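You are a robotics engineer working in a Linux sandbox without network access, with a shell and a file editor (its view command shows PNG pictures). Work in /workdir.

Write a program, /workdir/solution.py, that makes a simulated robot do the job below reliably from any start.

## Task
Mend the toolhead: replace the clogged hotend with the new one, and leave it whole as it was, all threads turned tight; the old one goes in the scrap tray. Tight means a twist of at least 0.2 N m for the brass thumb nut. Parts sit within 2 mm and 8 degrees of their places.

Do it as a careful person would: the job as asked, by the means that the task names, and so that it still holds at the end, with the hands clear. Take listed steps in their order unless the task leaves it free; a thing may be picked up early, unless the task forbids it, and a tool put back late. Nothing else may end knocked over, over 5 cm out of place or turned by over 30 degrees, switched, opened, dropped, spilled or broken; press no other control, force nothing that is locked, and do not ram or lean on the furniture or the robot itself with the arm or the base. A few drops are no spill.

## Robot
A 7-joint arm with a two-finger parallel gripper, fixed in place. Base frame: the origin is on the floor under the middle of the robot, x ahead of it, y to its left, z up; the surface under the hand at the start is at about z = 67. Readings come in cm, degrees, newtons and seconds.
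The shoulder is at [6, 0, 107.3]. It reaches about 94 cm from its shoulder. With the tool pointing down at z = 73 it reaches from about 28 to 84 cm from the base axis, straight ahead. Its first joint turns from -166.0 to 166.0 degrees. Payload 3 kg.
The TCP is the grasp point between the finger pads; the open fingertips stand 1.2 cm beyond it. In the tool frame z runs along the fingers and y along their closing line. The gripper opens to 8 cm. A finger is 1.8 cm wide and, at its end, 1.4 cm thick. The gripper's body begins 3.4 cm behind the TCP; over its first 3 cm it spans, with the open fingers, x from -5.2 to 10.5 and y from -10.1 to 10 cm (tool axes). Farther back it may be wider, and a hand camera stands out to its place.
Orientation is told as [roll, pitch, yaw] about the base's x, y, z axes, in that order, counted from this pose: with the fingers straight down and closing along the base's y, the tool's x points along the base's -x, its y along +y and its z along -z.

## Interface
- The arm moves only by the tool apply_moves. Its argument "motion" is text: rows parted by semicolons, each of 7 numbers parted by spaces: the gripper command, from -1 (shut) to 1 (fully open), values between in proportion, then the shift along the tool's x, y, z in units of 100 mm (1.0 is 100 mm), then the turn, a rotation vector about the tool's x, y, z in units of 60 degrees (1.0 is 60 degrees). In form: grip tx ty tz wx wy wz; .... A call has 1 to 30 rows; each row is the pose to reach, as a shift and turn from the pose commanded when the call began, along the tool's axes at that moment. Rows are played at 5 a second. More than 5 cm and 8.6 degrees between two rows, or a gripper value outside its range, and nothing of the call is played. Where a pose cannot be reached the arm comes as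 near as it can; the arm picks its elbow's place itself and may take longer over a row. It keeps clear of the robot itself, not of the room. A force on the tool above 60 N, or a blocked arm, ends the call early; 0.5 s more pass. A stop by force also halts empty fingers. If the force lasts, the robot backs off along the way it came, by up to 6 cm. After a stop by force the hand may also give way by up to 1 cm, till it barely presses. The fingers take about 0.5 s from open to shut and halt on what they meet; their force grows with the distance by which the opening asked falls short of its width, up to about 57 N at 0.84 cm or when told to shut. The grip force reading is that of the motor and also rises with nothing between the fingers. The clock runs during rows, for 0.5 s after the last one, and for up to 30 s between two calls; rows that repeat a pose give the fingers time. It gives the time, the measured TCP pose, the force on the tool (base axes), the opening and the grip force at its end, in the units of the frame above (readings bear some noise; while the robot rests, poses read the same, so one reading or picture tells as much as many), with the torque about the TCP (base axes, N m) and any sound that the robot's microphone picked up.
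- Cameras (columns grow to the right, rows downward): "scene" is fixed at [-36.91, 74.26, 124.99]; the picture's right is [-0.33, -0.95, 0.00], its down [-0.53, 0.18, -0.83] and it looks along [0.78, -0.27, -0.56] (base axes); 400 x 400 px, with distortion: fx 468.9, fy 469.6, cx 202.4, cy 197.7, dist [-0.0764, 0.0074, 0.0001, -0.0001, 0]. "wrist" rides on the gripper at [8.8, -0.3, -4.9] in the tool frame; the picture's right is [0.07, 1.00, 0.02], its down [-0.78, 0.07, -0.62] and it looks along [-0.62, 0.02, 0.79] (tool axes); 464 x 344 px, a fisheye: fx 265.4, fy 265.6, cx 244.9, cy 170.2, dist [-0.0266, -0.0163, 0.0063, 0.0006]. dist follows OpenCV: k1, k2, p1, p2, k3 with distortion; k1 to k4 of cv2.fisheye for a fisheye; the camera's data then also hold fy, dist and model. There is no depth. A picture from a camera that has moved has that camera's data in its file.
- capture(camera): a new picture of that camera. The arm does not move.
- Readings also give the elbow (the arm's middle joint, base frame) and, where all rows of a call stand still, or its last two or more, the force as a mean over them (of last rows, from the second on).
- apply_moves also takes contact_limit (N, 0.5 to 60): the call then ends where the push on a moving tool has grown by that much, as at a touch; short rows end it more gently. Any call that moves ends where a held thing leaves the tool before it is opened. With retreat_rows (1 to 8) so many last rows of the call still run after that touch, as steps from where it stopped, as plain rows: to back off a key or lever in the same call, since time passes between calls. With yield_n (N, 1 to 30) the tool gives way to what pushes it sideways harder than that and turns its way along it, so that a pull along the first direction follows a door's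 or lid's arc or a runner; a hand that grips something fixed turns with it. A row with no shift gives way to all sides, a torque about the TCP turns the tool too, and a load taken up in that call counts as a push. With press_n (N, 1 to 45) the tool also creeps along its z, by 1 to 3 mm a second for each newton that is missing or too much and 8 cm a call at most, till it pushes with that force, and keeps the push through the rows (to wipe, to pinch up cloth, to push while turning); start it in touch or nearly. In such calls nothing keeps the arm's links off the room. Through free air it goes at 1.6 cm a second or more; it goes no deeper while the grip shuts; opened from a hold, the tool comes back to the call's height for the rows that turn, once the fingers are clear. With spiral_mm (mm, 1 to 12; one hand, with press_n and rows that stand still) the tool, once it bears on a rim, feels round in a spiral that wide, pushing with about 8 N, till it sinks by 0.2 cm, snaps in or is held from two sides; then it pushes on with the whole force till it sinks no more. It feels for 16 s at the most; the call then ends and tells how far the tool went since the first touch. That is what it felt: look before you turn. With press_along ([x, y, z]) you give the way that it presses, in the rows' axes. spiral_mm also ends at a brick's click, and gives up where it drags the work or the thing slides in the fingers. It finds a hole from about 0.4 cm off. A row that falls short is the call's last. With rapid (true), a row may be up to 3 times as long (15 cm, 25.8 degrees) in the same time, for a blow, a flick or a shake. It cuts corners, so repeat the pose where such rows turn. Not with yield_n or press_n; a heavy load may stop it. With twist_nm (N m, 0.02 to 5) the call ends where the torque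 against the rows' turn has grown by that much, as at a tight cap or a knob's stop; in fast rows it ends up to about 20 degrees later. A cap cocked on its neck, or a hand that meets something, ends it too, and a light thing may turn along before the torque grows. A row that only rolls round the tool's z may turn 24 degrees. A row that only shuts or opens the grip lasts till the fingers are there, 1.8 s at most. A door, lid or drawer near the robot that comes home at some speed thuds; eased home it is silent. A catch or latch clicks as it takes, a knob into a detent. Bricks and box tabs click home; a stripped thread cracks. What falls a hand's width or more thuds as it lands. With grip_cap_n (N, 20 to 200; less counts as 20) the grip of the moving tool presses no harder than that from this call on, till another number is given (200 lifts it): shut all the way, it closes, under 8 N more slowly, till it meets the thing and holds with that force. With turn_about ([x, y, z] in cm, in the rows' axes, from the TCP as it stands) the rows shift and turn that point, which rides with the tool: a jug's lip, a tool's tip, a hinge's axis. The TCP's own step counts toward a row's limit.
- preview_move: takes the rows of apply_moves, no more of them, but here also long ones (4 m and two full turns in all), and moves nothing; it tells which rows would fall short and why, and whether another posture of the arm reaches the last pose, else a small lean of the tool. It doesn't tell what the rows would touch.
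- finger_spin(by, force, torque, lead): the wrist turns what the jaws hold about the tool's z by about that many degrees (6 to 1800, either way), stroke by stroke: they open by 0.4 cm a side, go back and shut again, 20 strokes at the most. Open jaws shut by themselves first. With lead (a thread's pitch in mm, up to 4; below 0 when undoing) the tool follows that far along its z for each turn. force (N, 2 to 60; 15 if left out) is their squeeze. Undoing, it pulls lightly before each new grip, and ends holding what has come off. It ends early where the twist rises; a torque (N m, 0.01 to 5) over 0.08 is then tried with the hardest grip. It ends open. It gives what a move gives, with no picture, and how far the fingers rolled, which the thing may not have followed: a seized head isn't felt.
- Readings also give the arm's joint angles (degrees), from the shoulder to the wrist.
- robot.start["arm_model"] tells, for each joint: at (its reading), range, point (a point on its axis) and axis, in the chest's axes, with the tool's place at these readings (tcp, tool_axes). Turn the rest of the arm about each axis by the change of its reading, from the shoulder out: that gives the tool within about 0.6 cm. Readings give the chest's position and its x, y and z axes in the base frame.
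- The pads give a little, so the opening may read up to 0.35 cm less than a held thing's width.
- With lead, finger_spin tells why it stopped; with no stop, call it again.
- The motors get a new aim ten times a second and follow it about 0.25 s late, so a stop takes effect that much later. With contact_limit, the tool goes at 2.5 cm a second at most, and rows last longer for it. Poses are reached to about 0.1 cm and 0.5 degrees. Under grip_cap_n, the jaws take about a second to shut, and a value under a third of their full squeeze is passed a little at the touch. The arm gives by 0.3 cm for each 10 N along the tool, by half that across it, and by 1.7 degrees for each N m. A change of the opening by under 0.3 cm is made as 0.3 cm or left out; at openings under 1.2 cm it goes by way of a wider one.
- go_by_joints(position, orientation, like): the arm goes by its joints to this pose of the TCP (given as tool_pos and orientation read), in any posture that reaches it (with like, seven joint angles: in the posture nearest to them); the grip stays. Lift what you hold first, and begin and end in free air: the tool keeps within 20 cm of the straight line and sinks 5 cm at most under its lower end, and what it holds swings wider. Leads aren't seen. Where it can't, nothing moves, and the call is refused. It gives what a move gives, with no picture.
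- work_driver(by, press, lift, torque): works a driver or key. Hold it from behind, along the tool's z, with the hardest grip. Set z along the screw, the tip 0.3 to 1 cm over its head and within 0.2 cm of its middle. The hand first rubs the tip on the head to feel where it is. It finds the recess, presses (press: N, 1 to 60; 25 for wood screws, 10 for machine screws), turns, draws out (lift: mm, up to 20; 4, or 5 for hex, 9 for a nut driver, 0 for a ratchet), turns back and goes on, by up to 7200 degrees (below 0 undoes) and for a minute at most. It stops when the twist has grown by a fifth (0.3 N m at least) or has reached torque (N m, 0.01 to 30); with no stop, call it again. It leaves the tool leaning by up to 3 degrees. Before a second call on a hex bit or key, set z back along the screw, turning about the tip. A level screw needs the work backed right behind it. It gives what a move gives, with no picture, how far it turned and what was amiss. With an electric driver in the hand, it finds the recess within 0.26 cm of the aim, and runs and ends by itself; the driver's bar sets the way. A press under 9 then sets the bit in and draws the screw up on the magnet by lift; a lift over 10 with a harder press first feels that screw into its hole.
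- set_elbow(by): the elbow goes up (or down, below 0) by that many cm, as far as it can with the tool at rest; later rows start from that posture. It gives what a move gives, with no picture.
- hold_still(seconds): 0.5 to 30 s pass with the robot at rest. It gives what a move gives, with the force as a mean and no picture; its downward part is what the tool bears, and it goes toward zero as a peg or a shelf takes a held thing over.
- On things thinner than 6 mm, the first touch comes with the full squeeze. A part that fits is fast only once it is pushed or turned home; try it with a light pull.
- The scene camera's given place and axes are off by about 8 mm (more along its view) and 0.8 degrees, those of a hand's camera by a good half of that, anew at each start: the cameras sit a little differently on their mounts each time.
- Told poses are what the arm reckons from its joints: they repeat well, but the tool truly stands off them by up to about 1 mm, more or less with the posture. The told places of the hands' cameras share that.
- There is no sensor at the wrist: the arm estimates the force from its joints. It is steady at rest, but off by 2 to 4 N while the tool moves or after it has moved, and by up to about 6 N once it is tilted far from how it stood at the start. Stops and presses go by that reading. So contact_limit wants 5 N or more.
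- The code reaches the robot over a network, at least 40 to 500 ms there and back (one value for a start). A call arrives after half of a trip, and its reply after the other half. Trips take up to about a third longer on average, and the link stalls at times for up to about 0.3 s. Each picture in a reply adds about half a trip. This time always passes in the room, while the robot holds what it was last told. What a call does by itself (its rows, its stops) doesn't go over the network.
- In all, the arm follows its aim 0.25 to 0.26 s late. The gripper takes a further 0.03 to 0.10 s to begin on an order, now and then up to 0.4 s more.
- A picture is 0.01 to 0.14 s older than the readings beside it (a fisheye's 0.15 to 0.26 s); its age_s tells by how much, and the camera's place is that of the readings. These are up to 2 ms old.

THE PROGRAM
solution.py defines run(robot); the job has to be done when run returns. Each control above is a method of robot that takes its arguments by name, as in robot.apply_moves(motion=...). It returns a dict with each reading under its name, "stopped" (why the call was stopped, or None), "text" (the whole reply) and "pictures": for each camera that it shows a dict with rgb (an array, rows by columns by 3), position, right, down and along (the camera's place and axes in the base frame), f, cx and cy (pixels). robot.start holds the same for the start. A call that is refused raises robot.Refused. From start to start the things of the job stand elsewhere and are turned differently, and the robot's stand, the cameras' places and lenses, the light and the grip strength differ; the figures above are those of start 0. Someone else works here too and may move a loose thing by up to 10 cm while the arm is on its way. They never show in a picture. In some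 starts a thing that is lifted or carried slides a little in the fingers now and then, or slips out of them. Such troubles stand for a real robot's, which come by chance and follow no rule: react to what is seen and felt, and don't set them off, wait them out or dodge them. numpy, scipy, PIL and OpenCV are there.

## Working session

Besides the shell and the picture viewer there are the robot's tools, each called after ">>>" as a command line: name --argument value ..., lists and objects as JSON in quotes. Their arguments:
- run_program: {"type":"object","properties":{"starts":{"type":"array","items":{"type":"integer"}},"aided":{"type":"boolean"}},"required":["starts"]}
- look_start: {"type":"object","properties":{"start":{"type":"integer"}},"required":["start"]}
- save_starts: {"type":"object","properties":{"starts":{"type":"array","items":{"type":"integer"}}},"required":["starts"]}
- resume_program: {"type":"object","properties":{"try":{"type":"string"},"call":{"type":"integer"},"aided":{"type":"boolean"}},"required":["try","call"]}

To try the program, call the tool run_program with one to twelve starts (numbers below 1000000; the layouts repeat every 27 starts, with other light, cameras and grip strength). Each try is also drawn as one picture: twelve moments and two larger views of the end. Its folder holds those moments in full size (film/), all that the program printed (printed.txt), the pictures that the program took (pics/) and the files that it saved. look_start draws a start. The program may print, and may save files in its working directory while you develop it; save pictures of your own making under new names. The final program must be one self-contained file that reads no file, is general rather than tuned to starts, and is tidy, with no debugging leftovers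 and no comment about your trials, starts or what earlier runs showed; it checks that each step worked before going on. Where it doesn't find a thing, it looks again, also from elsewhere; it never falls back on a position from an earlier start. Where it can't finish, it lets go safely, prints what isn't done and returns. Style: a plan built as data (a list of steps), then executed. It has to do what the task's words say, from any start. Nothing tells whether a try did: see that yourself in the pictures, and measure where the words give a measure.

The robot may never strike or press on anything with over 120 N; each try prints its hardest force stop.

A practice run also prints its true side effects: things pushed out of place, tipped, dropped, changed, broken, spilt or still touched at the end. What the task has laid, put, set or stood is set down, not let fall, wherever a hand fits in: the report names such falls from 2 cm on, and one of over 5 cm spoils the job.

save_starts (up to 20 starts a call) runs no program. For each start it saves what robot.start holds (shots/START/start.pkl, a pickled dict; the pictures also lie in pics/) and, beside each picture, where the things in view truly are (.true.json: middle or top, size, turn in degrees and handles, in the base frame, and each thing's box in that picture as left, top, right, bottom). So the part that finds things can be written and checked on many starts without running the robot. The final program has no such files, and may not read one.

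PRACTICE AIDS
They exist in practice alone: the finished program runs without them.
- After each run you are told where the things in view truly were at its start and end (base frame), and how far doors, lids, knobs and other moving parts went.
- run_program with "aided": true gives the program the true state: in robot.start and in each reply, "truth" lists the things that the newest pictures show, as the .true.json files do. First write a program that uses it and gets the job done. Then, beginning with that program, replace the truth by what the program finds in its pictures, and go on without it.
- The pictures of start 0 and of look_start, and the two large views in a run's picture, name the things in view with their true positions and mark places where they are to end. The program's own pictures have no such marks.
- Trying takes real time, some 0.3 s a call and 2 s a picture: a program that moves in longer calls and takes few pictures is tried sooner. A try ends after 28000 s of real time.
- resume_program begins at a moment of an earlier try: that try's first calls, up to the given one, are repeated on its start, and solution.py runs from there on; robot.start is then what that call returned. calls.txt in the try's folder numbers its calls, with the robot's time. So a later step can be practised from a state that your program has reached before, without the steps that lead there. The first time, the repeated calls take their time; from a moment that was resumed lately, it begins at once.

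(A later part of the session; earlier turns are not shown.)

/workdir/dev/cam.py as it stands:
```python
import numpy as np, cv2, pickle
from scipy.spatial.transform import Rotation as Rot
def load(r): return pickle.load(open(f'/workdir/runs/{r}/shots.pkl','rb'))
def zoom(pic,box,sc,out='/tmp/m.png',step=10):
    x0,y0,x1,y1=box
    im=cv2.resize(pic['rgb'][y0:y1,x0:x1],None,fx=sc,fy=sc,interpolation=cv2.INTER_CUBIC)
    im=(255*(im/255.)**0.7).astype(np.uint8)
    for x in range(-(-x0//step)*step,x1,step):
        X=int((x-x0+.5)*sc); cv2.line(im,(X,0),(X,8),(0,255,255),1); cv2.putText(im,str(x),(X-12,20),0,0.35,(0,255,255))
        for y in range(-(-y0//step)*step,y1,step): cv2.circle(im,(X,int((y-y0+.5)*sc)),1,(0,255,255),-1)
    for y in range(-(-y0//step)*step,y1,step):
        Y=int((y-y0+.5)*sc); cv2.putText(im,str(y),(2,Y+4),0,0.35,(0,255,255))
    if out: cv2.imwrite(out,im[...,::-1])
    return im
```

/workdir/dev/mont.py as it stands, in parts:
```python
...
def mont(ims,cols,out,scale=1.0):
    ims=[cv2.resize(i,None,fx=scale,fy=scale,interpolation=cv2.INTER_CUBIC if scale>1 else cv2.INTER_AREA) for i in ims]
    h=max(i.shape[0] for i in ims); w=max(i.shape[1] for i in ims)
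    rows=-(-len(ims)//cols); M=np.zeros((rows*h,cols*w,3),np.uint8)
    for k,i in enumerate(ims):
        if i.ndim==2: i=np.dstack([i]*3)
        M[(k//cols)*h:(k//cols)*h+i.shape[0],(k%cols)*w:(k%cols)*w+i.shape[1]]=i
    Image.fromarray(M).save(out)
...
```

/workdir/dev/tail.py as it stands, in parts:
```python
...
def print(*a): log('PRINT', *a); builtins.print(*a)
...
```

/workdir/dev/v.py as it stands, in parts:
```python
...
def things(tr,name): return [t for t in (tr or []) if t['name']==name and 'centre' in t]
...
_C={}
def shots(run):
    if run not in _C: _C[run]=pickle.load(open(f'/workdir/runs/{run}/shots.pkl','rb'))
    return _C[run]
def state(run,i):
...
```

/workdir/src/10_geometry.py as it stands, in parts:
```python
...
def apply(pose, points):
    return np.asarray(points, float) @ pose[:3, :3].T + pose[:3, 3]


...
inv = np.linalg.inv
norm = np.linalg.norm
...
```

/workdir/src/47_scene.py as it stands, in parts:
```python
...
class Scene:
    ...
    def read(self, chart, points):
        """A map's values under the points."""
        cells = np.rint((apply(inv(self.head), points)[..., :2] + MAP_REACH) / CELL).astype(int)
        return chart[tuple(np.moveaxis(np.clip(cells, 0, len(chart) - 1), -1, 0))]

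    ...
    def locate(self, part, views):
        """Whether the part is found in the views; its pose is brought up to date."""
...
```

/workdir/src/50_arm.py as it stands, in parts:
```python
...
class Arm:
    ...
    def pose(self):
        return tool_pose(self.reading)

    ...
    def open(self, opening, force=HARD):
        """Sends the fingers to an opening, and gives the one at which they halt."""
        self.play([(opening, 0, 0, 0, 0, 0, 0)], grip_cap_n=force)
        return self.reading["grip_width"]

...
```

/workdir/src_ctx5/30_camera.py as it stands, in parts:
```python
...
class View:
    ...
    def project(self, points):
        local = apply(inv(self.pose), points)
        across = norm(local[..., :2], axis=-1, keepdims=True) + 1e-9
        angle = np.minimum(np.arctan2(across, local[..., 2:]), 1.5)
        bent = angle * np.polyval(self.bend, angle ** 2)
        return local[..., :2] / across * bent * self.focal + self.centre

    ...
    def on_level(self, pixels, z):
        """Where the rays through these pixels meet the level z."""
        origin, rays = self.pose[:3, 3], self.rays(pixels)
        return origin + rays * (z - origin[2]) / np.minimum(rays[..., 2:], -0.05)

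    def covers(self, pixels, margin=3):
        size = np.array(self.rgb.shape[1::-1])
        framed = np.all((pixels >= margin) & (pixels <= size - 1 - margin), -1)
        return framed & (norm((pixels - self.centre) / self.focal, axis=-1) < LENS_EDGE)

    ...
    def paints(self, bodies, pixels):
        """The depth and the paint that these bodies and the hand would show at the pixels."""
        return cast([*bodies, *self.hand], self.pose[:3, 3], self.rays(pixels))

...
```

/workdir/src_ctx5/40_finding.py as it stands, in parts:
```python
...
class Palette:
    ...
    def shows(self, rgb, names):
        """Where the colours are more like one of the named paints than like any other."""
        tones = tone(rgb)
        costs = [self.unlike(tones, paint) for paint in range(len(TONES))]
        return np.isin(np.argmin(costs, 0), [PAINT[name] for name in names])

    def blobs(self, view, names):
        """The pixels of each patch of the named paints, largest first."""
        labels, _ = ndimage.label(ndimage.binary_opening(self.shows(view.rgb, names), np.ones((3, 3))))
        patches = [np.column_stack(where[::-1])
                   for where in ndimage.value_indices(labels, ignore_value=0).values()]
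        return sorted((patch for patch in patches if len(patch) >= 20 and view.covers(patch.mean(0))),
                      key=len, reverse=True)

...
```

```bash
cd /workdir; for s in 221 213; do grep -n "PRINT take off the shroud: the arm" -B8 runs/033_start$s/log.txt | grep -v refine | cut -c1-300 | head -32; echo; done
```

```text
428- 418.8   est shroud [ 0.17 41.01  0.56] true [-12.54  -3.33   0.56] err [12.72 44.34 -0.  ] dyaw 39.27 tilt 5.75 [67.7, 69.1]
429- 423.4     . 226 apply [-1.79 35.31 10.46] -0.0 [ 23.3 -14.6] F [1.1, 2.1, -2.6] T 0.15 w 8.00 0.10 [ 90  98  69  22 -78  48  69]  out of reach, approached as far as the arm can: row 14 (row 14: the arm is stretched; short by 1.2 cm and 1.0 degrees)
430- 424.2     . 227 apply [-1.76 35.3  12.35] -0.2 [ 23.2 -14.7] F [1.4, 0.3, -1.1] T 0.15 w 8.00 0.10 [ 83  90  59  36 -72  46  75]  
431: 424.2 PRINT take off the shroud: the arm has not got where it was sent
432- 424.2 ===== take off the shroud
433- 425.5     . 228 apply [-1.59 35.59 11.91] -0.1 [ 23.3 -14.8] F [1.1, 1.5, -1.0] T 0.29 w 8.00 0.00 [ 90  95  62  24 -71  48  69]  out of reach, approached as far as the arm can: row 2 (row 2: the arm is stretched; short by 1.7 cm and 0.0 degrees)
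434- 426.5     . 229 apply [-1.54 35.55 13.86] -0.2 [ 23.2 -14.7] F [-1.0, 0.3, -0.4] T 0.09 w 8.00 0.10 [ 84  90  61  34 -73  47  74]  
435: 426.5 PRINT take off the shroud: the arm has not got where it was sent
436- 426.5 ===== take off the shroud
437- 427.7     . 230 apply [-1.62 35.82 12.63] 0.2 [ 23.6 -14.7] F [-1.1, 0.0, -1.9] T -0.02 w 8.00 0.00 [ 89  93  60  26 -70  47  69]  out of reach, approached as far as the arm can: row 2 (row 2: the arm is stretched; short by 0.5 cm and 0.0 degrees)
438- 428.7     . 231 apply [-1.61 35.75 14.71] 0.1 [ 23.5 -14.9] F [0.0, 2.4, -2.5] T 0.10 w 8.00 0.10 [ 84  88  60  36 -72  47  74]  
439: 428.7 PRINT take off the shroud: the arm has not got where it was sent
440- 428.7 ===== take off the shroud
441- 430.1     . 232 apply [-1.54 35.95 13.11] 0.3 [ 23.8 -15. ] F [1.6, 1.6, -1.9] T 0.22 w 8.00 0.20 [ 90  93  59  24 -68  47  68]  out of reach, approached as far as the arm can: row 2 (row 2: the arm is stretched; short by 0.6 cm and 0.0 degrees)
442- 431.6     . 233 apply [-1.62 36.03 15.12] 0.3 [ 23.7 -15. ] F [2.2, 1.4, -2.0] T 0.23 w 8.00 0.00 [ 86  86  51  35 -62  45  73]  
443: 431.6 PRINT take off the shroud: the arm has not got where it was sent
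444- 431.6 ===== take off the shroud
445- 432.9     . 234 apply [-1.55 36.05 13.64] 0.3 [ 23.8 -15. ] F [0.7, 0.5, -3.7] T 0.17 w 8.00 0.20 [ 90  90  50  27 -58  46  69]  out of reach, approached as far as the arm can: row 2 (row 2: the arm is stretched; short by 0.9 cm and 0.0 degrees)
446- 434.5     . 235 apply [-1.59 36.04 15.67] 0.3 [ 23.8 -15. ] F [0.4, 0.6, -0.7] T 0.17 w 8.00 0.10 [ 86  85  49  36 -60  45  73]  
447: 434.5 PRINT take off the shroud: the arm has not got where it was sent
448- 434.5 ===== take off the shroud
449- 436.3     . 236 apply [-1.36 35.86 13.04] 0.2 [ 23.9 -15. ] F [0.8, -0.1, -4.0] T 0.12 w 8.00 0.10 [ 91  91  47  25 -55  45  68]  out of reach, approached as far as the arm can: row 3 (row 3: the arm is stretched; short by 2.6 cm and 0.0 degrees)
450- 437.2     . 237 apply [-1.4  35.84 15.15] 0.2 [ 23.8 -15.1] F [1.4, 0.7, -0.3] T 0.14 w 8.00 0.00 [ 87  84  45  36 -56  43  72]  
451: 437.2 PRINT take off the shroud: the arm has not got where it was sent
452- 437.2 ===== take off the shroud
453- 438.5     . 238 apply [-1.49 36.   13.36] 0.3 [ 23.8 -15. ] F [-0.7, 0.6, 0.0] T 0.11 w 8.00 0.00 [ 92  90  45  24 -53  45  67]  out of reach, approached as far as the arm can: row 2 (row 2: the arm is stretched; short by 0.6 cm and 0.0 degrees)
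454- 439.5     . 239 apply [-1.48 36.07 15.35] 0.2 [ 23.8 -15. ] F [-0.2, 1.0, -2.8] T 0.11 w 8.00 0.00 [ 88  83  41  35 -50  43  71]  
455: 439.5 PRINT take off the shroud: the arm has not got where it was sent
456- 439.5 ===== take off the shroud
457- 441.1     . 240 apply [-1.54 35.99 12.93] 0.0 [ 24.  -14.9] F [0.7, 0.0, -1.5] T 0.11 w 8.00 0.00 [ 93  89  39  25 -46  43  67]  out of reach, approached as far as the arm can: row 3 (row 3: the arm is stretched; short by 2.5 cm and 0.0 degrees)
458- 442.1     . 241 apply [-1.64 35.98 15.03] 0.0 [ 24. -15.] F [1.6, 1.1, -2.1] T 0.09 w 8.00 0.00 [ 88  82  39  37 -48  41  72]  
459: 442.1 PRINT take off the shroud: the arm has not got where it was sent

323- 406.7   est shroud [ 0.37 45.73  0.68] true [-8.8  -0.19  1.12] err [ 9.17 45.92 -0.44] dyaw 13.70 tilt 5.64 [75.4, 77.9]
324- 411.5     . 187 apply [-3.85 32.52 11.48] 0.0 [ 17.8 -13.1] F [-1.9, 0.8, -1.3] T -0.24 w 8.00 0.00 [96 78 -3 28  4 52 50]  out of reach, approached as far as the arm can: row 12 (row 12: the arm is stretched; short by 2.3 cm and 1.0 degrees)
325- 412.8     . 188 apply [-3.84 32.5  13.48] 0.0 [ 17.8 -13. ] F [-1.1, 0.3, -0.4] T -0.01 w 8.00 0.10 [96 74 -2 32  3 51 51]  
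326: 412.8 PRINT take off the shroud: the arm has not got where it was sent
327- 412.8 ===== take off the shroud
328- 414.2     . 189 apply [-3.76 32.67 13.46] 0.0 [ 18.1 -13.4] F [-0.3, 0.5, -0.8] T -0.07 w 8.00 0.10 [96 80 -2 22  3 55 51]  out of reach, approached as far as the arm can: row 2 (row 2: the arm is stretched; short by 2.9 cm and 2.0 degrees)
329- 415.5     . 190 apply [-3.8  32.6  15.47] 0.1 [ 18.1 -13.4] F [-0.6, -0.6, -1.3] T 0.11 w 8.00 0.10 [96 72 -1 34  2 51 51]  
330: 415.5 PRINT take off the shroud: the arm has not got where it was sent
331- 415.5 ===== take off the shroud
332- 416.9     . 191 apply [-3.76 32.82 15.38] 0.0 [ 18.2 -13.4] F [-1.5, 0.4, -1.0] T -0.09 w 8.00 0.10 [96 76  0 26  1 55 51]  out of reach, approached as far as the arm can: row 2 (row 2: the arm is stretched; short by 3.0 cm and 2.0 degrees)
333- 418.2     . 192 apply [-3.8  32.8  17.28] 0.0 [ 18.2 -13.4] F [-1.1, 0.8, -1.4] T -0.15 w 8.00 0.00 [96 75  0 25  1 57 51]  
334: 418.2 PRINT take off the shroud: the arm has not got where it was sent
335- 418.2 ===== take off the shroud
336- 419.6     . 193 apply [-3.79 32.81 17.3 ] 0.0 [ 18.2 -13.4] F [-1.1, 0.6, -1.5] T -0.15 w 8.00 0.00 [96 75  0 25  1 57 51]  out of reach, approached as far as the arm can: row 2 (row 2: the arm is stretched; short by 3.4 cm and 2.0 degrees)
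337- 420.8     . 194 apply [-3.84 32.81 19.26] 0.1 [ 18.2 -13.5] F [-1.0, 0.3, -1.6] T -0.12 w 8.00 0.10 [96 72  0 28  1 57 51]  
338: 420.8 PRINT take off the shroud: the arm has not got where it was sent
339- 420.8 ===== take off the shroud
340- 422.4     . 195 apply [-3.89 32.86 19.06] 0.0 [ 18.2 -13.4] F [-1.4, 0.2, -2.2] T 0.02 w 8.00 0.10 [96 72  0 28  1 57 52]  out of reach, approached as far as the arm can: row 2 (row 2: the arm is stretched; short by 2.8 cm and 1.0 degrees)
341- 423.5     . 196 apply [-3.96 32.8  21.04] 0.1 [ 18.4 -13.6] F [-1.3, -0.4, -0.4] T 0.05 w 8.00 0.00 [96 70  0 30  1 57 52]  
342: 423.5 PRINT take off the shroud: the arm has not got where it was sent
343- 423.5 ===== take off the shroud
344- 424.8     . 197 apply [-3.94 32.85 20.99] 0.1 [ 18.4 -13.6] F [-1.2, 0.5, -0.4] T 0.04 w 8.00 0.00 [96 72  0 26  1 59 52]  out of reach, approached as far as the arm can: row 2 (row 2: the arm is stretched; short by 3.2 cm and 1.0 degrees)
345- 426.0     . 198 apply [-4.04 32.77 22.92] 0.0 [ 18.5 -13.6] F [-0.2, 0.2, 0.1] T -0.07 w 8.00 0.10 [95 70  0 26  0 61 52]  
346: 426.0 PRINT take off the shroud: the arm has not got where it was sent
347- 426.0 ===== take off the shroud
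348- 427.4     . 199 apply [-4.04 32.77 22.92] 0.0 [ 18.5 -13.6] F [-0.2, 0.1, 0.1] T -0.07 w 8.00 0.00 [95 70  0 26  0 61 52]  out of reach, approached as far as the arm can: row 2 (row 2: the arm is stretched; short by 3.0 cm and 1.0 degrees)
349- 428.8     . 200 apply [-4.11 32.63 25.06] 0.1 [ 18.7 -13.8] F [-0.8, -0.5, -1.6] T -0.09 w 8.00 0.10 [95 69  0 25  0 62 52]  
350: 428.8 PRINT take off the shroud: the arm has not got where it was sent
351- 428.8 ===== take off the shroud
352- 430.2     . 201 apply [-4.12 32.61 24.96] 0.1 [ 18.6 -13.8] F [-0.5, -0.4, -1.7] T 0.11 w 8.00 0.00 [95 70  0 24  0 63 52]  out of reach, approached as far as the arm can: row 2 (row 2: the arm is stretched; short by 3.3 cm and 1.0 degrees)
353- 431.4     . 202 apply [-4.26 32.34 26.89] 0.0 [ 18.5 -13.7] F [-1.2, 0.0, -0.4] T -0.17 w 8.00 0.00 [95 67  0 26  0 64 52]  
354: 431.4 PRINT take off the shroud: the arm has not got where it was sent
```

```bash
cd /workdir && grep -n "no longer where" -B14 runs/033_start238/log.txt | cut -c1-230 | sed -n 1,34p; grep "DROP" -A6 runs/033_start15/log.txt | cut -c1-330
```

```text
329- 325.2 refine scrap tray False [  0.07   0.55   0.08  -0.35  -1.19 -13.2 ] [0.49 0.88 0.68] 1.24
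330- 325.2 refine scrap tray False [ 0.08  0.55  0.07  0.05 -1.18 16.83] [0.53 0.84 0.69] 1.17
331- 325.2 refine scrap tray False [-0.09  0.09  0.08 -0.1  -1.38 -3.23] [0.48 0.87 0.69] 1.38
332- 325.2 refine scrap tray False [-0.08  0.1   0.07 -0.04 -1.2   6.83] [0.53 0.84 0.69] 1.20
333- 325.2 refine scrap tray False [ -0.09   0.09   0.08  -0.29  -1.23 -13.21] [0.48 0.87 0.68] 1.26
334- 325.2 refine scrap tray False [-0.09  0.1   0.04  0.36 -2.29 16.66] [0.52 0.84 0.75] 2.31
335- 325.2 refine scrap tray True [-0.09 -0.18  0.21 -0.02  1.12 -0.43] [0.49 0.86 0.69] 1.51
336- 325.2   est scrap tray [-0.59 19.02  1.37] true [-0.63 18.94  1.43] err [ 0.03  0.08 -0.07] dyaw -0.24 tilt 1.51 [73.8, 76.6]
337- 325.2 grip clogged hotend 207.66 -0.04 (array([-0.2 , -0.17, -0.96]), array([ 1.31, -0.  ,  0.91]), np.float64(0.6000000000000001), array([  8.02, -19.48,  -0.  ]))
338- 336.0     . 187 apply [ 1.22 10.57  6.81] 6.2 [ -8.  -19.5] F [-0.9, 1.1, -0.9] T 0.09 w 2.84 0.10 [104  63 -25  67   3  45  41]  
339- 337.1     . 188 hold_ [ 1.23 10.55  6.8 ] 6.3 [ -8.1 -19.4] F [-0.7, 1.3, -1.1] T 0.08 w 2.84 0.10 [104  63 -25  67   3  45  41]  
340- 337.1 aim off [ 0.03  0.01 -0.03] [-0.08  0.03 -0.16]
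341- 337.1 shot 30
342- 337.1 refine clogged hotend True [-0.01  0.04 -0.04 -2.12 -1.94 -1.58] [0.34 0.18 0.26 0.18] 8.54
343: 337.1 PRINT put the clogged hotend in the scrap tray: the clogged hotend is no longer where it was
--
349- 340.3 refine clogged hotend False [ -0.32  -0.69  -0.1   -4.22 -20.48   1.97] [0.3] 20.38
350- 340.3 refine clogged hotend False [ 0.02 -0.32 -0.08  5.69  2.6   8.88] [0.21] 2.14
351- 340.3 refine clogged hotend False [-0.12  0.1   0.01  9.75  0.78  7.66] [0.33] 0.12
352- 340.3 refine clogged hotend False [-0.03 -0.12 -0.23  1.82 16.24 -8.02] [0.35] 16.31
353- 340.3 refine clogged hotend False [ 0.01  0.08  0.02  9.79 -0.07 -7.2 ] [0.33] 0.54
354- 340.3 refine clogged hotend False [ 0.    0.04 -0.03 -5.03 -0.54  0.25] [0.19] 0.52
355- 340.3 refine clogged hotend True [-0.    0.07  0.   -0.3   0.41 -1.68] [0.32] 6.17
356- 340.3   est clogged hotend [1.49 9.83 0.93] true [3.11 9.77 1.23] err [-1.62  0.06 -0.3 ] dyaw 7.88 tilt 6.17 [73.8, 76.2]
357- 340.3 grip clogged hotend 207.69 -0.03 (array([-0.2 , -0.17, -0.96]), array([ 1.31, -0.  ,  0.91]), np.float64(0.6000000000000001), array([  7.14, -19.44,   0.  ]))
358- 344.9     . 193 apply [ 1.38 10.54  6.85] 4.9 [ -8.5 -18.9] F [-0.4, 0.1, 0.1] T -0.09 w 2.92 0.10 [104  64 -26  66   4  46  41]  
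359- 345.9     . 194 hold_ [ 1.32 10.6   6.84] 5.0 [ -8.3 -18.9] F [-1.3, 0.8, -0.4] T -0.10 w 2.92 0.10 [104  64 -26  66   4  46  41]  
360- 345.9 aim off [ 0.03 -0.    0.02] [0.11 0.11 0.3 ]
361- 345.9 shot 32
362- 345.9 refine clogged hotend True [-0.01 -0.    0.01 -2.71 -1.7  -1.13] [0.22 0.21] 7.89
363: 345.9 PRINT put the clogged hotend in the scrap tray: the clogged hotend is no longer where it was
--
365- 348.2     . 196 apply [2.71 9.62 9.61] -0.1 [ 1.3 -1.6] F [-0.4, -0.3, -0.7] T 0.06 w 7.99 0.20 [ 91  65 -15  53  15  62  34]  
366- 349.2     . 197 hold_ [2.76 9.62 9.6 ] -0.2 [ 1.3 -1.7] F [-0.3, -0.8, 0.7] T 0.15 w 7.99 0.00 [ 91  65 -15  53  15  62  34]  
 159.6 PRINT DROP right nut 7
 163.6     . 84 apply [-3.73 -6.38  6.42] 108.4 [0.1 0.3] F [-0.3, 0.1, -0.9] T 0.03 w 2.20 0.10 [ 52  49  15 100 -20  34 -75]  
 164.9     . 85 apply [-3.72 -6.37  6.44] 108.6 [0.1 0.3] F [0.2, -0.3, -0.8] T 0.03 w 0.00 28.20 [ 52  49  15 100 -20  34 -76]  heard: thud, thud, thud
 165.9     . 86 apply [-3.72 -6.37  6.44] 108.6 [0.1 0.3] F [0.1, -0.3, -0.9] T 0.03 w 0.00 27.90 [ 52  49  15 100 -20  34 -76]  
 165.9 PRINT set the right nut aside: the right nut has slipped out of the fingers
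 165.9 ===== set the right nut aside
 167.0     . 87 apply [-3.71 -6.35  8.13] 108.6 [0.1 0.4] F [-0.1, 0.2, -0.2] T 0.05 w 0.00 27.70 [ 52  47  16 101 -20  35 -76]  
```

```bash
cd /workdir && for s in 221 213; do awk '/PRINT DROP shroud/{f=1} f' runs/033_start$s/log.txt | grep -E "est shroud|PRINT|refine shroud|shot" | cut -c1-200 | head -75 | tail -42; echo; done; cat > /tmp/t4.py <<'EOF'
exec(open('/workdir/dev/v.py').read())
S=shots('033_start15'); H=inv(S[-1]['head'])
for i,p in enumerate(S[:32]):
    print(i,p['tag'],[apply(H,t['centre']) for t in things(p['truth'],'brass thumb nut')])
EOF
python /tmp/t4.py | tail -18
```

```text
 376.9   est shroud [-9.33 -2.33  0.87] true [-9.23 -2.25  0.56] err [-0.1  -0.08  0.31] dyaw -0.88 tilt 0.52 [67.7, 69.1]
 380.1 shot 29
 383.9 shot 30
 387.7 shot 31
 387.7 refine shroud False [ 0.15 -0.03 -0.31 -3.49 -2.16 -2.1 ] [0.25 0.24 0.11] 4.10
 387.7 refine shroud False [ 0.42  0.25  0.07 -6.57  0.27 -8.27] [0.08 0.2  0.06] 6.57
 387.7 refine shroud False [-0.14 -0.13 -0.06 -4.74  0.16  4.13] [0.17 0.23 0.12] 4.74
 387.7 refine shroud False [ 0.01 -0.05 -0.13 -5.55 -1.98  1.18] [0.25 0.14 0.22] 5.90
 387.7 refine shroud False [ 0.27 -0.01 -0.27 -2.51 -2.04  1.25] [0.17 0.17 0.15] 3.23
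 387.7 refine shroud False [ 0.57 -0.07 -0.57 -1.36 15.54  8.7 ] [0.19 0.25 0.17] 15.58
 387.7 refine shroud False [-0.04 -0.08  0.08 -0.11 -0.07 -0.64] [0.84 0.86 0.85] 0.13
 387.7 refine shroud False [ 0.02 -0.21  0.08  0.12  0.06 -0.64] [0.84 0.86 0.85] 0.13
 387.7 refine shroud False [  0.52   0.65   0.08  -0.13  -0.08 -15.63] [0.84 0.86 0.84] 0.15
 387.7 refine shroud False [-0.77 -0.64  0.08 -0.11 -0.05 14.35] [0.84 0.85 0.85] 0.12
 387.7 refine shroud False [ 0.75  0.35  0.08  0.11  0.11 14.36] [0.84 0.86 0.85] 0.15
 387.7 refine shroud False [ 0.23  0.08  0.   -6.27  0.27  7.86] [0.08 0.09 0.29] 6.27
 387.7 refine shroud True [-0.01  0.13 -0.11  0.48 -0.27  0.24] [0.84 0.86 0.85] 0.15
 387.7   est shroud [-9.24 -2.24  0.76] true [-9.23 -2.25  0.56] err [-0.02  0.02  0.2 ] dyaw -0.64 tilt 0.15 [67.7, 69.1]
 395.9 shot 32
 400.0 shot 33
 400.0 refine shroud True [ 0.01 -0.01 -0.    0.02 -0.05  0.02] [0.84 0.85 0.85 0.7 ] 0.14
 400.0   est shroud [-9.24 -2.25  0.75] true [-9.23 -2.25  0.56] err [-0.02  0.01  0.19] dyaw -0.62 tilt 0.14 [67.7, 69.1]
 409.1 shot 34
 409.1   est shroud [-9.22 -2.23  2.25] true [-9.3  -2.18  2.16] err [ 0.08 -0.05  0.09] dyaw -0.70 tilt 0.25 [69.3, 70.7]
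 410.8 PRINT DROP shroud 3
 414.7 PRINT take off the shroud: the shroud has slipped out of the fingers
 418.8 shot 35
 418.8 refine shroud False [ 0.02 -0.03 -0.11 -6.13  0.53 -0.72] [0.45] 6.15
 418.8 refine shroud False [-0.06 -0.06 -0.11 -5.72 -0.64 -4.77] [0.51] 5.75
 418.8 refine shroud False [-0.09 -0.09 -0.19 -8.87 -1.65 -4.73] [0.38] 9.02
 418.8 refine shroud False [-0.03 -0.04 -0.1  -5.79  1.66 -2.4 ] [0.48] 6.02
 418.8 refine shroud True [-0.47  0.27 -0.31 -3.92  0.65 -0.7 ] [0.12] 3.93
 418.8   est shroud [ 0.17 41.01  0.56] true [-12.54  -3.33   0.56] err [12.72 44.34 -0.  ] dyaw 39.27 tilt 5.75 [67.7, 69.1]
 424.2 PRINT take off the shroud: the arm has not got where it was sent
 426.5 PRINT take off the shroud: the arm has not got where it was sent
 428.7 PRINT take off the shroud: the arm has not got where it was sent
 431.6 PRINT take off the shroud: the arm has not got where it was sent
 434.5 PRINT take off the shroud: the arm has not got where it was sent
 437.2 PRINT take off the shroud: the arm has not got where it was sent
 439.5 PRINT take off the shroud: the arm has not got where it was sent
 442.1 PRINT take off the shroud: the arm has not got where it was sent
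 444.0 PRINT Not done: take off the shroud; put the clogged hotend in the scrap tray; fit the new hotend; put the shroud back; start the right nut; tighten the right nut; start the left nut; tighten t

 350.7   est shroud [-0.   -0.    4.66] true [-0.03 -0.11  4.52] err [0.03 0.11 0.14] dyaw -0.48 tilt 0.00 [79.2, 80.8]
 355.2 shot 21
 360.0 shot 22
 364.9 shot 23
 364.9 refine shroud False [ 1.01 -1.49  1.94  6.8   0.88 -1.94] [0.13 0.5  0.24] 6.85
 364.9 refine shroud False [-0.09 -0.09  0.25  7.01  2.76  3.01] [0.15 0.1  0.12] 7.53
 364.9 refine shroud False [ 0.67  0.03 -0.35  0.82  6.45 -2.5 ] [0.07 0.16 0.15] 6.50
 364.9 refine shroud False [-0.36  0.07 -0.62  2.18  0.71 -1.27] [0.09 0.08 0.06] 2.30
 364.9 refine shroud False [-0.15 -0.3   0.    0.06  0.03 -1.03] [0.85 0.88 0.83] 0.07
 364.9 refine shroud False [ 0.7   0.36  0.    0.04  0.06 13.96] [0.85 0.88 0.82] 0.07
 364.9 refine shroud False [ 0.43  0.31  0.08 11.96 13.68  2.51] [0.09 0.18 0.1 ] 18.17
 364.9 refine shroud False [-0.07 -0.72  2.46 -0.06 -0.03 13.98] [0.85 0.88 0.83] 0.07
 364.9 refine shroud False [-0.28 -0.55 -0.11  2.47  9.27 -6.12] [0.14 0.23 0.25] 9.59
 364.9 refine shroud False [ 0.52  0.3   0.59 17.76  3.43 -6.47] [0.07 0.1  0.1 ] 18.08
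 364.9 refine shroud True [-0.02  0.04  0.    0.05  0.04  0.45] [0.85 0.88 0.83] 0.06
 364.9   est shroud [-0.   -0.    4.66] true [-0.03 -0.11  4.52] err [0.03 0.11 0.14] dyaw -0.48 tilt 0.00 [79.2, 80.8]
 376.2 shot 24
 381.2 shot 25
 381.2 refine shroud True [-0.02  0.04 -0.02  0.12 -0.07  0.52] [0.84 0.87 0.82 0.75] 0.14
 381.2   est shroud [-0.   -0.    4.66] true [-0.03 -0.11  4.52] err [0.03 0.11 0.14] dyaw -0.48 tilt 0.00 [79.2, 80.8]
 393.8 shot 26
 393.8   est shroud [-0.05 -0.05  6.22] true [-0.03 -0.25  6.12] err [-0.02  0.2   0.1 ] dyaw 0.66 tilt 0.12 [80.8, 82.4]
 396.1 PRINT DROP shroud 5
 401.4 PRINT take off the shroud: the shroud has slipped out of the fingers
 406.7 shot 27
 406.7 refine shroud False [ 0.17 -0.02 -0.13 -7.47 -5.34 -6.79] [0.31] 9.18
 406.7 refine shroud False [-0.14 -0.08 -0.11 -5.14  2.33 -7.2 ] [0.32] 5.64
 406.7 refine shroud False [-0.08 -0.06 -0.11 -6.74  0.63 -5.49] [0.2] 6.77
 406.7 refine shroud False [ 0.14 -0.15 -0.4  -3.4   1.08  5.92] [0.19] 3.57
 406.7 refine shroud False [-0.06 -0.05 -0.1  -5.1   3.68 -3.88] [0.26] 6.29
 406.7 refine shroud False [-0.    0.    0.   -0.22  0.03  0.2 ] [0.08] 0.22
 406.7 refine shroud True [ 0.11 -0.05  0.06 -0.5   0.11  1.17] [0.08] 0.50
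 406.7   est shroud [ 0.37 45.73  0.68] true [-8.8  -0.19  1.12] err [ 9.17 45.92 -0.44] dyaw 13.70 tilt 5.64 [75.4, 77.9]
 412.8 PRINT take off the shroud: the arm has not got where it was sent
 415.5 PRINT take off the shroud: the arm has not got where it was sent
 418.2 PRINT take off the shroud: the arm has not got where it was sent
 420.8 PRINT take off the shroud: the arm has not got where it was sent
 423.5 PRINT take off the shroud: the arm has not got where it was sent
 426.0 PRINT take off the shroud: the arm has not got where it was sent
 428.8 PRINT take off the shroud: the arm has not got where it was sent
 431.4 PRINT take off the shroud: the arm has not got where it was sent
 434.0 PRINT Not done: take off the shroud; put the clogged hotend in the scrap tray; fit the new hotend; put the shroud back; start the right nut; tighten the right nut; start the left nut; tighten t

14 75.7 [array([0.01, 4.51, 4.66]), array([-0.04, -4.47,  4.66])]
15 79.2 [array([0.01, 4.51, 4.66]), array([-0.04, -4.47,  4.66])]
16 159.6 [array([0.01, 4.51, 4.66]), array([-0.04, -4.47,  6.26])]
17 172.7 [array([0.01, 4.51, 4.66]), array([-81.96, -14.25, -61.54])]
18 177.8 [array([0.01, 4.51, 4.66]), array([-81.96, -14.25, -61.54])]
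19 182.2 [array([0.01, 4.51, 4.66]), array([-81.96, -14.25, -61.54])]
20 187.2 [array([0.01, 4.51, 4.66]), array([-81.96, -14.25, -61.54])]
21 193.1 [array([0.01, 4.51, 4.66]), array([-81.96, -14.25, -61.54])]
22 197.5 [array([0.01, 4.51, 4.66]), array([-81.96, -14.25, -61.54])]
23 201.9 [array([0.01, 4.51, 4.66]), array([-81.96, -14.25, -61.54])]
24 208.8 [array([0.01, 4.51, 4.66]), array([-81.96, -14.25, -61.54])]
25 215.6 [array([0.01, 4.51, 4.66]), array([-81.96, -14.25, -61.54])]
26 221.6 [array([0.01, 4.51, 4.66]), array([-81.96, -14.25, -61.54])]
27 231.3 [array([0.01, 4.51, 4.66]), array([-81.96, -14.25, -61.54])]
28 237.9 [array([0.01, 4.51, 4.66]), array([-81.96, -14.25, -61.54])]
29 243.6 [array([0.01, 4.51, 4.66]), array([-81.96, -14.25, -61.54])]
30 247.9 [array([0.01, 4.51, 4.66]), array([-81.96, -14.25, -61.54])]
31 253.1 [array([0.01, 4.51, 4.66]), array([-81.96, -14.25, -61.54])]
```

```bash
cd /workdir && cat > /tmp/t5.py <<'EOF'
exec(open('/workdir/dev/v.py').read())
ims=[]
for run,i,name in (('033_start221',35,'shroud'),('033_start213',27,'shroud'),('033_start238',31,'clogged hotend'),('033_start238',30,'clogged hotend')):
    v,sc=state(run,i); part=sc.parts[name]
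    ims.append(cv2.resize(np.uint8(v.rgb),None,fx=1.5,fy=1.5))
    m=sc.palette.shows(v.rgb,part.marks); im=np.uint8(v.rgb).copy(); im[m]=(0,255,255); ims.append(cv2.resize(im,None,fx=1.5,fy=1.5))
    cam=v.pose[:3,3]
    for patch in sc.palette.blobs(v,part.marks)[:12]:
        place=v.on_level(patch.mean(0),sc.bench+1); print(run,len(patch),patch.mean(0),apply(inv(sc.head),place),round(len(patch)*(norm(place-cam)/v.focal[0])**2,1),sc.read(sc.clutter,place))
mont(ims,2,'/tmp/m.png')
EOF
python /tmp/t5.py
```

```text
033_start221 3832 [217.56 145.2 ] [-13.21  -3.56   1.  ] 23.3 0.0
033_start221 2722 [ 27.36 252.48] [  6.78 -35.32   1.  ] 105.9 0.8
033_start221 198 [110.75 314.28] [ 32.46 -28.08   1.  ] 14.3 8.625
033_start221 193 [137.96 320.11] [ 34.38 -21.57   1.  ] 13.7 29.25
033_start221 148 [416.82 222.85] [-1.44 27.12  1.  ] 4.6 0.8
033_start221 147 [358.43 222.97] [-2.99 14.17  1.  ] 2.6 0.0
033_start221 102 [389.59 254.4 ] [ 6.73 26.72  1.  ] 3.9 0.8
033_start221 89 [439.19 229.71] [ 1.73 36.9   1.  ] 4.2 0.8
033_start221 83 [179.04 332.51] [ 44.22 -12.57   1.  ] 7.4 30.0
033_start221 63 [410.67 259.67] [10.99 36.27  1.  ] 3.5 0.8
033_start213 4490 [225.6  196.95] [-9.37  0.32  1.  ] 33.9 0.0
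033_start213 484 [340.38 268.65] [ 2.78 15.62  1.  ] 9.7 0.0
033_start213 209 [427.68 243.4 ] [ 1.17 33.09  1.  ] 7.1 0.8
033_start213 155 [303.44 286.94] [ 6.15 11.07  1.  ] 3.2 0.0
033_start213 124 [448.48 239.47] [ 1.87 40.86  1.  ] 5.6 0.8
033_start213 26 [422.65 281.58] [15.32 43.4   1.  ] 1.7 0.0
033_start213 25 [430.4  275.48] [13.74 45.04  1.  ] 1.6 0.8
033_start213 24 [308.5 262.5] [ 0.52 10.3   1.  ] 0.4 0.0
033_start213 21 [409.43 273.43] [ 9.25 34.06  1.  ] 0.9 0.8
033_start238 3376 [272.07 110.03] [ 0.3  13.21  1.  ] 13.1 0.0
033_start238 1615 [219.57 123.63] [1.08 9.96 1.  ] 6.1 0.0
033_start238 315 [328.16 231.5 ] [13.72 20.96  1.  ] 3.6 0.0
033_start238 242 [204.44 189.75] [6.38 8.74 1.  ] 1.3 0.0
033_start238 212 [451.51 100.54] [-1.42 31.53  1.  ] 2.5 0.0
033_start238 211 [ 59.6  327.07] [ 49.38 -29.99   1.  ] 16.2 0.0
033_start238 178 [356.1  301.89] [44.22 39.24  1.  ] 10.4 10.5
033_start238 103 [420.43 199.7 ] [11.55 34.3   1.  ] 1.9 0.0
033_start238 97 [118.95 260.12] [15.57 -0.84  1.  ] 1.2 0.8
033_start238 77 [328.71 258.34] [19.65 23.07  1.  ] 1.3 0.0
033_start238 77 [ 69.49 259.19] [15.81 -7.24  1.  ] 1.1 0.0
033_start238 55 [117.42 246.75] [13.12 -0.16  1.  ] 0.6 0.0
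033_start238 3677 [300.7  122.86] [-1.2  12.96  1.  ] 7.6 0.0
033_start238 2914 [227.16 145.93] [1.06 9.88 1.  ] 7.3 0.0
033_start238 877 [365.85 298.19] [78.97 74.14  1.  ] 168.1 10.5
033_start238 697 [281.84 243.88] [14.65 16.86  1.  ] 7.3 0.8
033_start238 531 [224.3  216.09] [ 9.37 10.54  1.  ] 3.3 0.0
033_start238 223 [130.29 339.78] [147.08 -29.1   30.01] 94.0 0.8
033_start238 179 [128.36 215.64] [12.37  1.95  1.  ] 1.6 0.0
033_start238 136 [171.17 250.58] [21.93  5.11  1.  ] 2.2 13.5
033_start238 86 [211.47 204.17] [7.59 9.44 1.  ] 0.4 0.0
033_start238 69 [ 64.39 211.35] [15.2  -6.93  1.  ] 1.0 0.0
033_start238 62 [ 86.48 286.65] [137.56 -59.57   4.18] 26.1 0.0
033_start238 53 [426.06 232.49] [10.43 33.68  1.  ] 0.9 0.0
```

View /tmp/m.png

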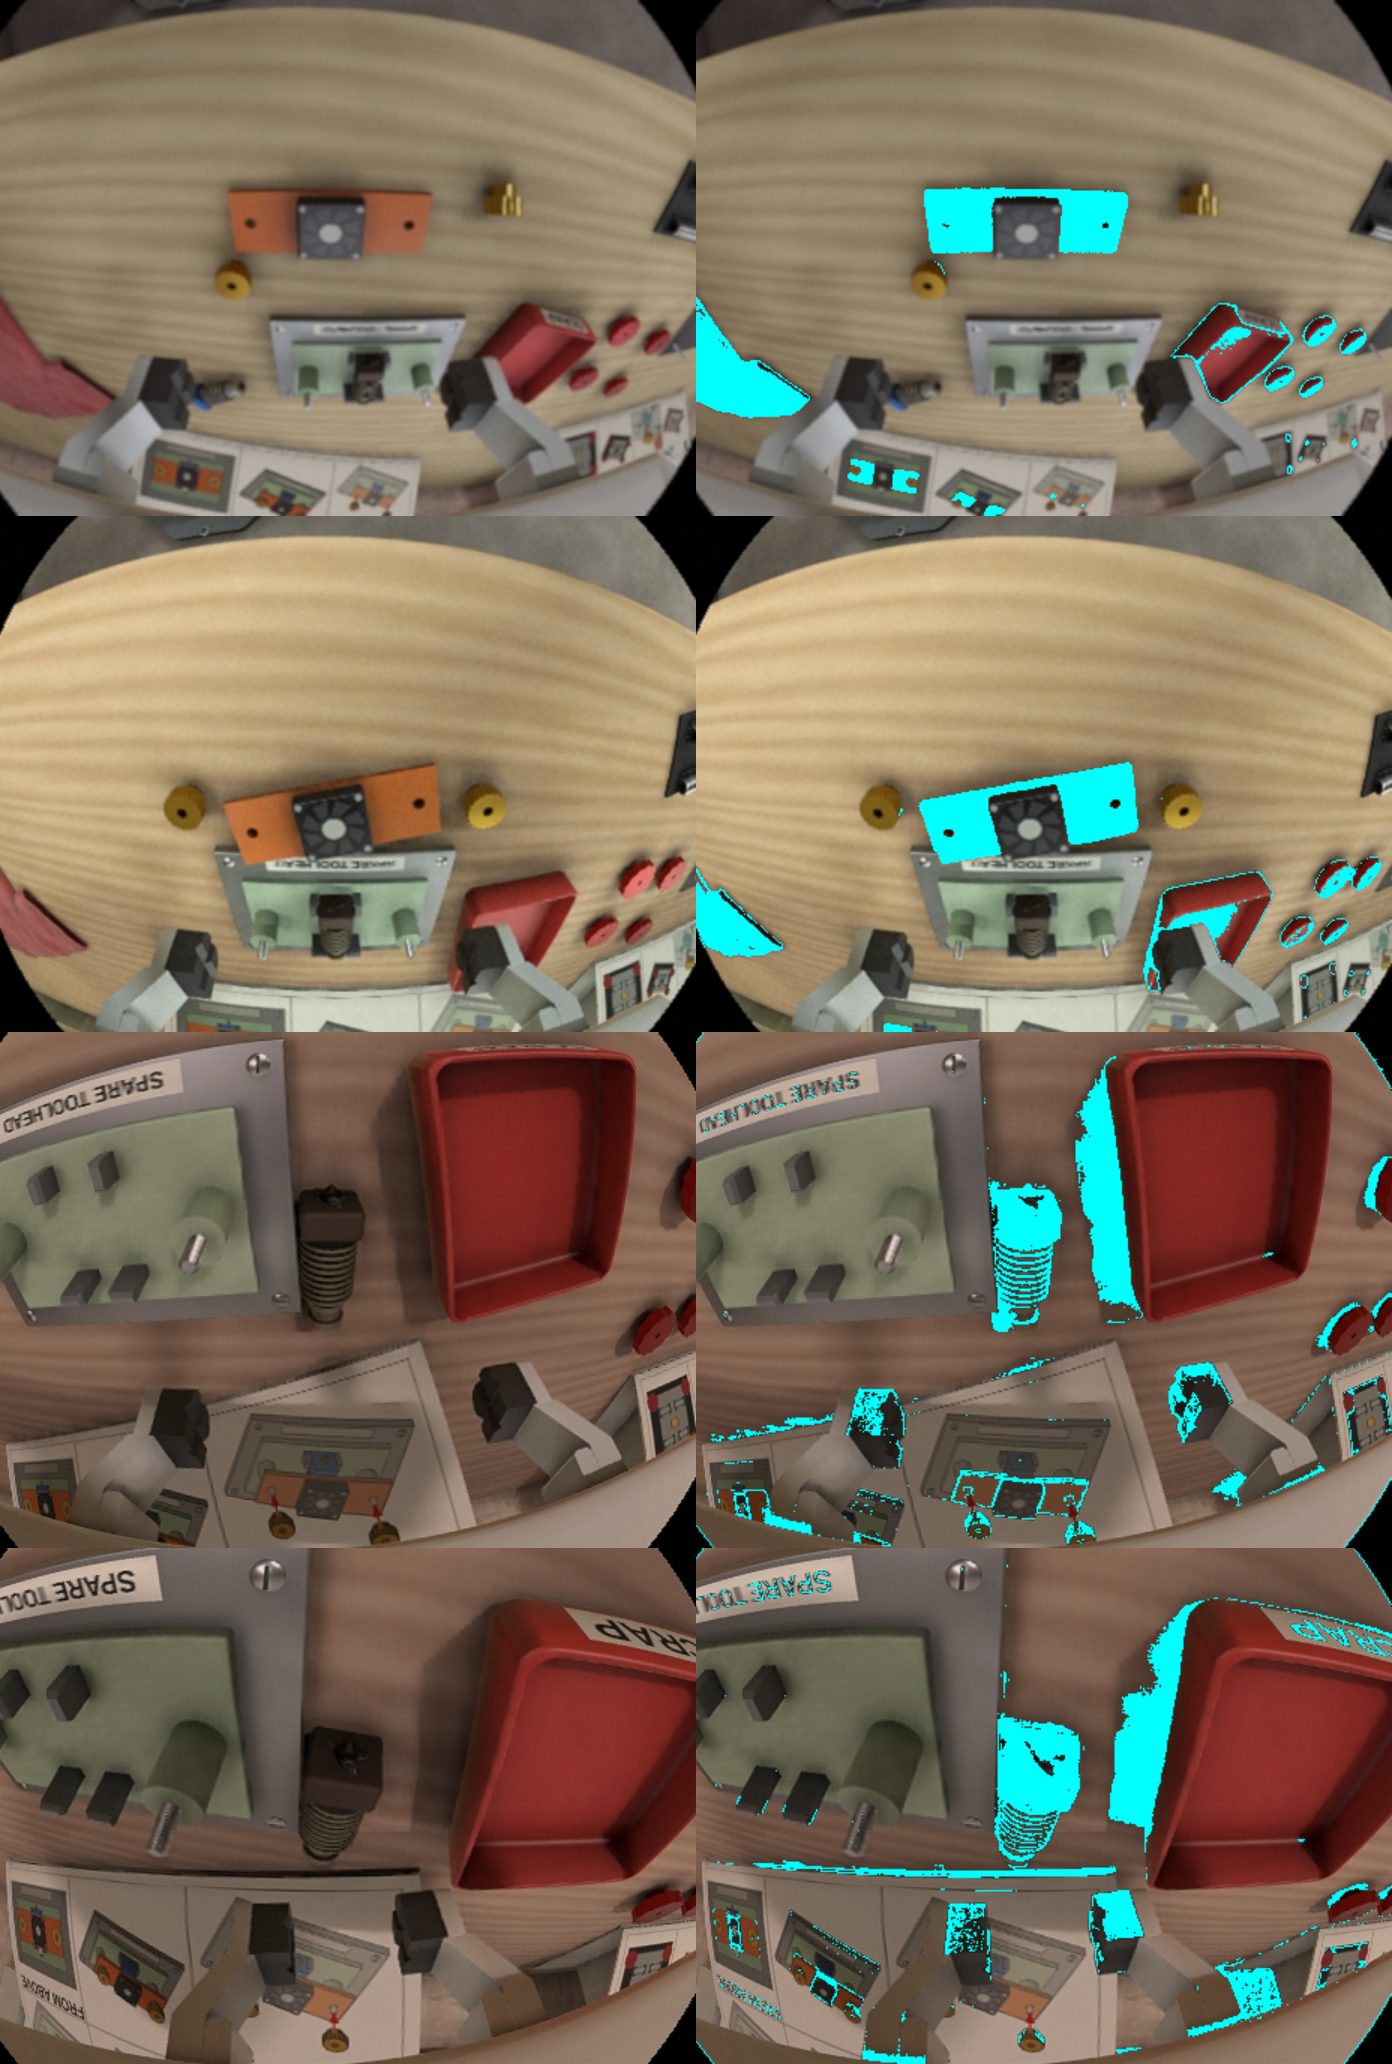

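```bash
cd /workdir && cat > dev/evalfind.py <<'EOF'
# evalfind.py RUNGLOB [names] : single-view locate without prior, against truth
import os; os.environ['OMP_NUM_THREADS']=os.environ['OPENBLAS_NUM_THREADS']='1'
exec(open('/workdir/dev/v.py').read())
import collections, multiprocessing
N={'shroud':('fan shroud',.75),'right nut':('brass thumb nut',.915),'left nut':('brass thumb nut',.915),'new hotend':('new hotend',0),'clogged hotend':('clogged hotend',0),'scrap tray':('scrap tray',1.3)}
names=sys.argv[2].split(',') if len(sys.argv)>2 else list(N)
def one(run):
    out=[]; S=shots(run); cnt=collections.Counter()
    for i,p in enumerate(S):
        if not p.get('tray') or not p['truth']: continue
        v,sc=state(run,i); H=inv(sc.head)
        def err(part):
            ts=things(p['truth'],N[part.name][0]); c=apply(part.pose,[0,0,N[part.name][1]*part.size])
            return min([norm(c-t['centre']) for t in ts],default=0)
        stale=[n for n,q in sc.parts.items() if q.pose is not None and err(q)>1]
        for name in names:
            part=sc.parts[name]
            if p['held']==name or set(stale)-{name}: continue
            ts=things(p['truth'],N[name][0])
            if 'nut' in name:
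                o=sc.parts['left nut' if name[0]=='r' else 'right nut']
                if o.pose is None: continue
                ts=[t for t in ts if norm(o.pose[:3,3]-t['centre'])>2.2]
            if len(ts)!=1: continue
            c=np.array(ts[0]['centre']); l=apply(H,c)
            if part.seat is not None and norm(l[:2]-part.seat[:2,3])<0.5: continue
            px=v.project(c); d=norm(c-v.pose[:3,3])
            if not v.covers(px,40) or d>36 or d<10 or np.isfinite(v.paints([],px[None])[0][0]) or (v.pose[2,3]-c[2])/d<0.6: continue
            key=(name,tuple(np.round(l/2))); cnt[key]+=1
            if cnt[key]>(2 if name=='scrap tray' else 4): continue
            keep=part.pose; part.pose=None; t=time.time(); ok=sc.locate(part,[v])
            e=norm(apply(part.pose,[0,0,N[name][1]*part.size])-c) if ok else -1
            out.append((run,i,name,round(e,2),round(d),l.round(1),time.time()-t)); part.pose=keep
    _C.clear(); return out
runs=sorted(os.path.basename(d) for d in glob.glob(f'/workdir/runs/{sys.argv[1]}_start*'))
with multiprocessing.Pool(2) as P: R=sum(P.map(one,runs,1),[])
pickle.dump(R,open('/tmp/evalfind.pkl','wb'))
for n in names:
    e=np.array([r[3] for r in R if r[2]==n]); print(n,len(e),'none',(e<0).sum(),'good',((e>=0)&(e<0.7)).sum(),'near',((e>=0.7)&(e<3)).sum(),'false',(e>=3).sum(),'t',round(np.mean([r[6] for r in R if r[2]==n]),2))
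EOF
time python dev/evalfind.py '03[13]'
```

```text
shroud 85 none 42 good 30 near 6 false 7 t 0.31
right nut 178 none 5 good 166 near 7 false 0 t 0.98
left nut 134 none 1 good 123 near 8 false 2 t 0.81
new hotend 114 none 3 good 105 near 5 false 1 t 0.32
clogged hotend 71 none 8 good 52 near 4 false 7 t 0.57
scrap tray 48 none 2 good 41 near 5 false 0 t 0.46
real	3m58.940s
user	7m31.439s
sys	0m2.235s
```

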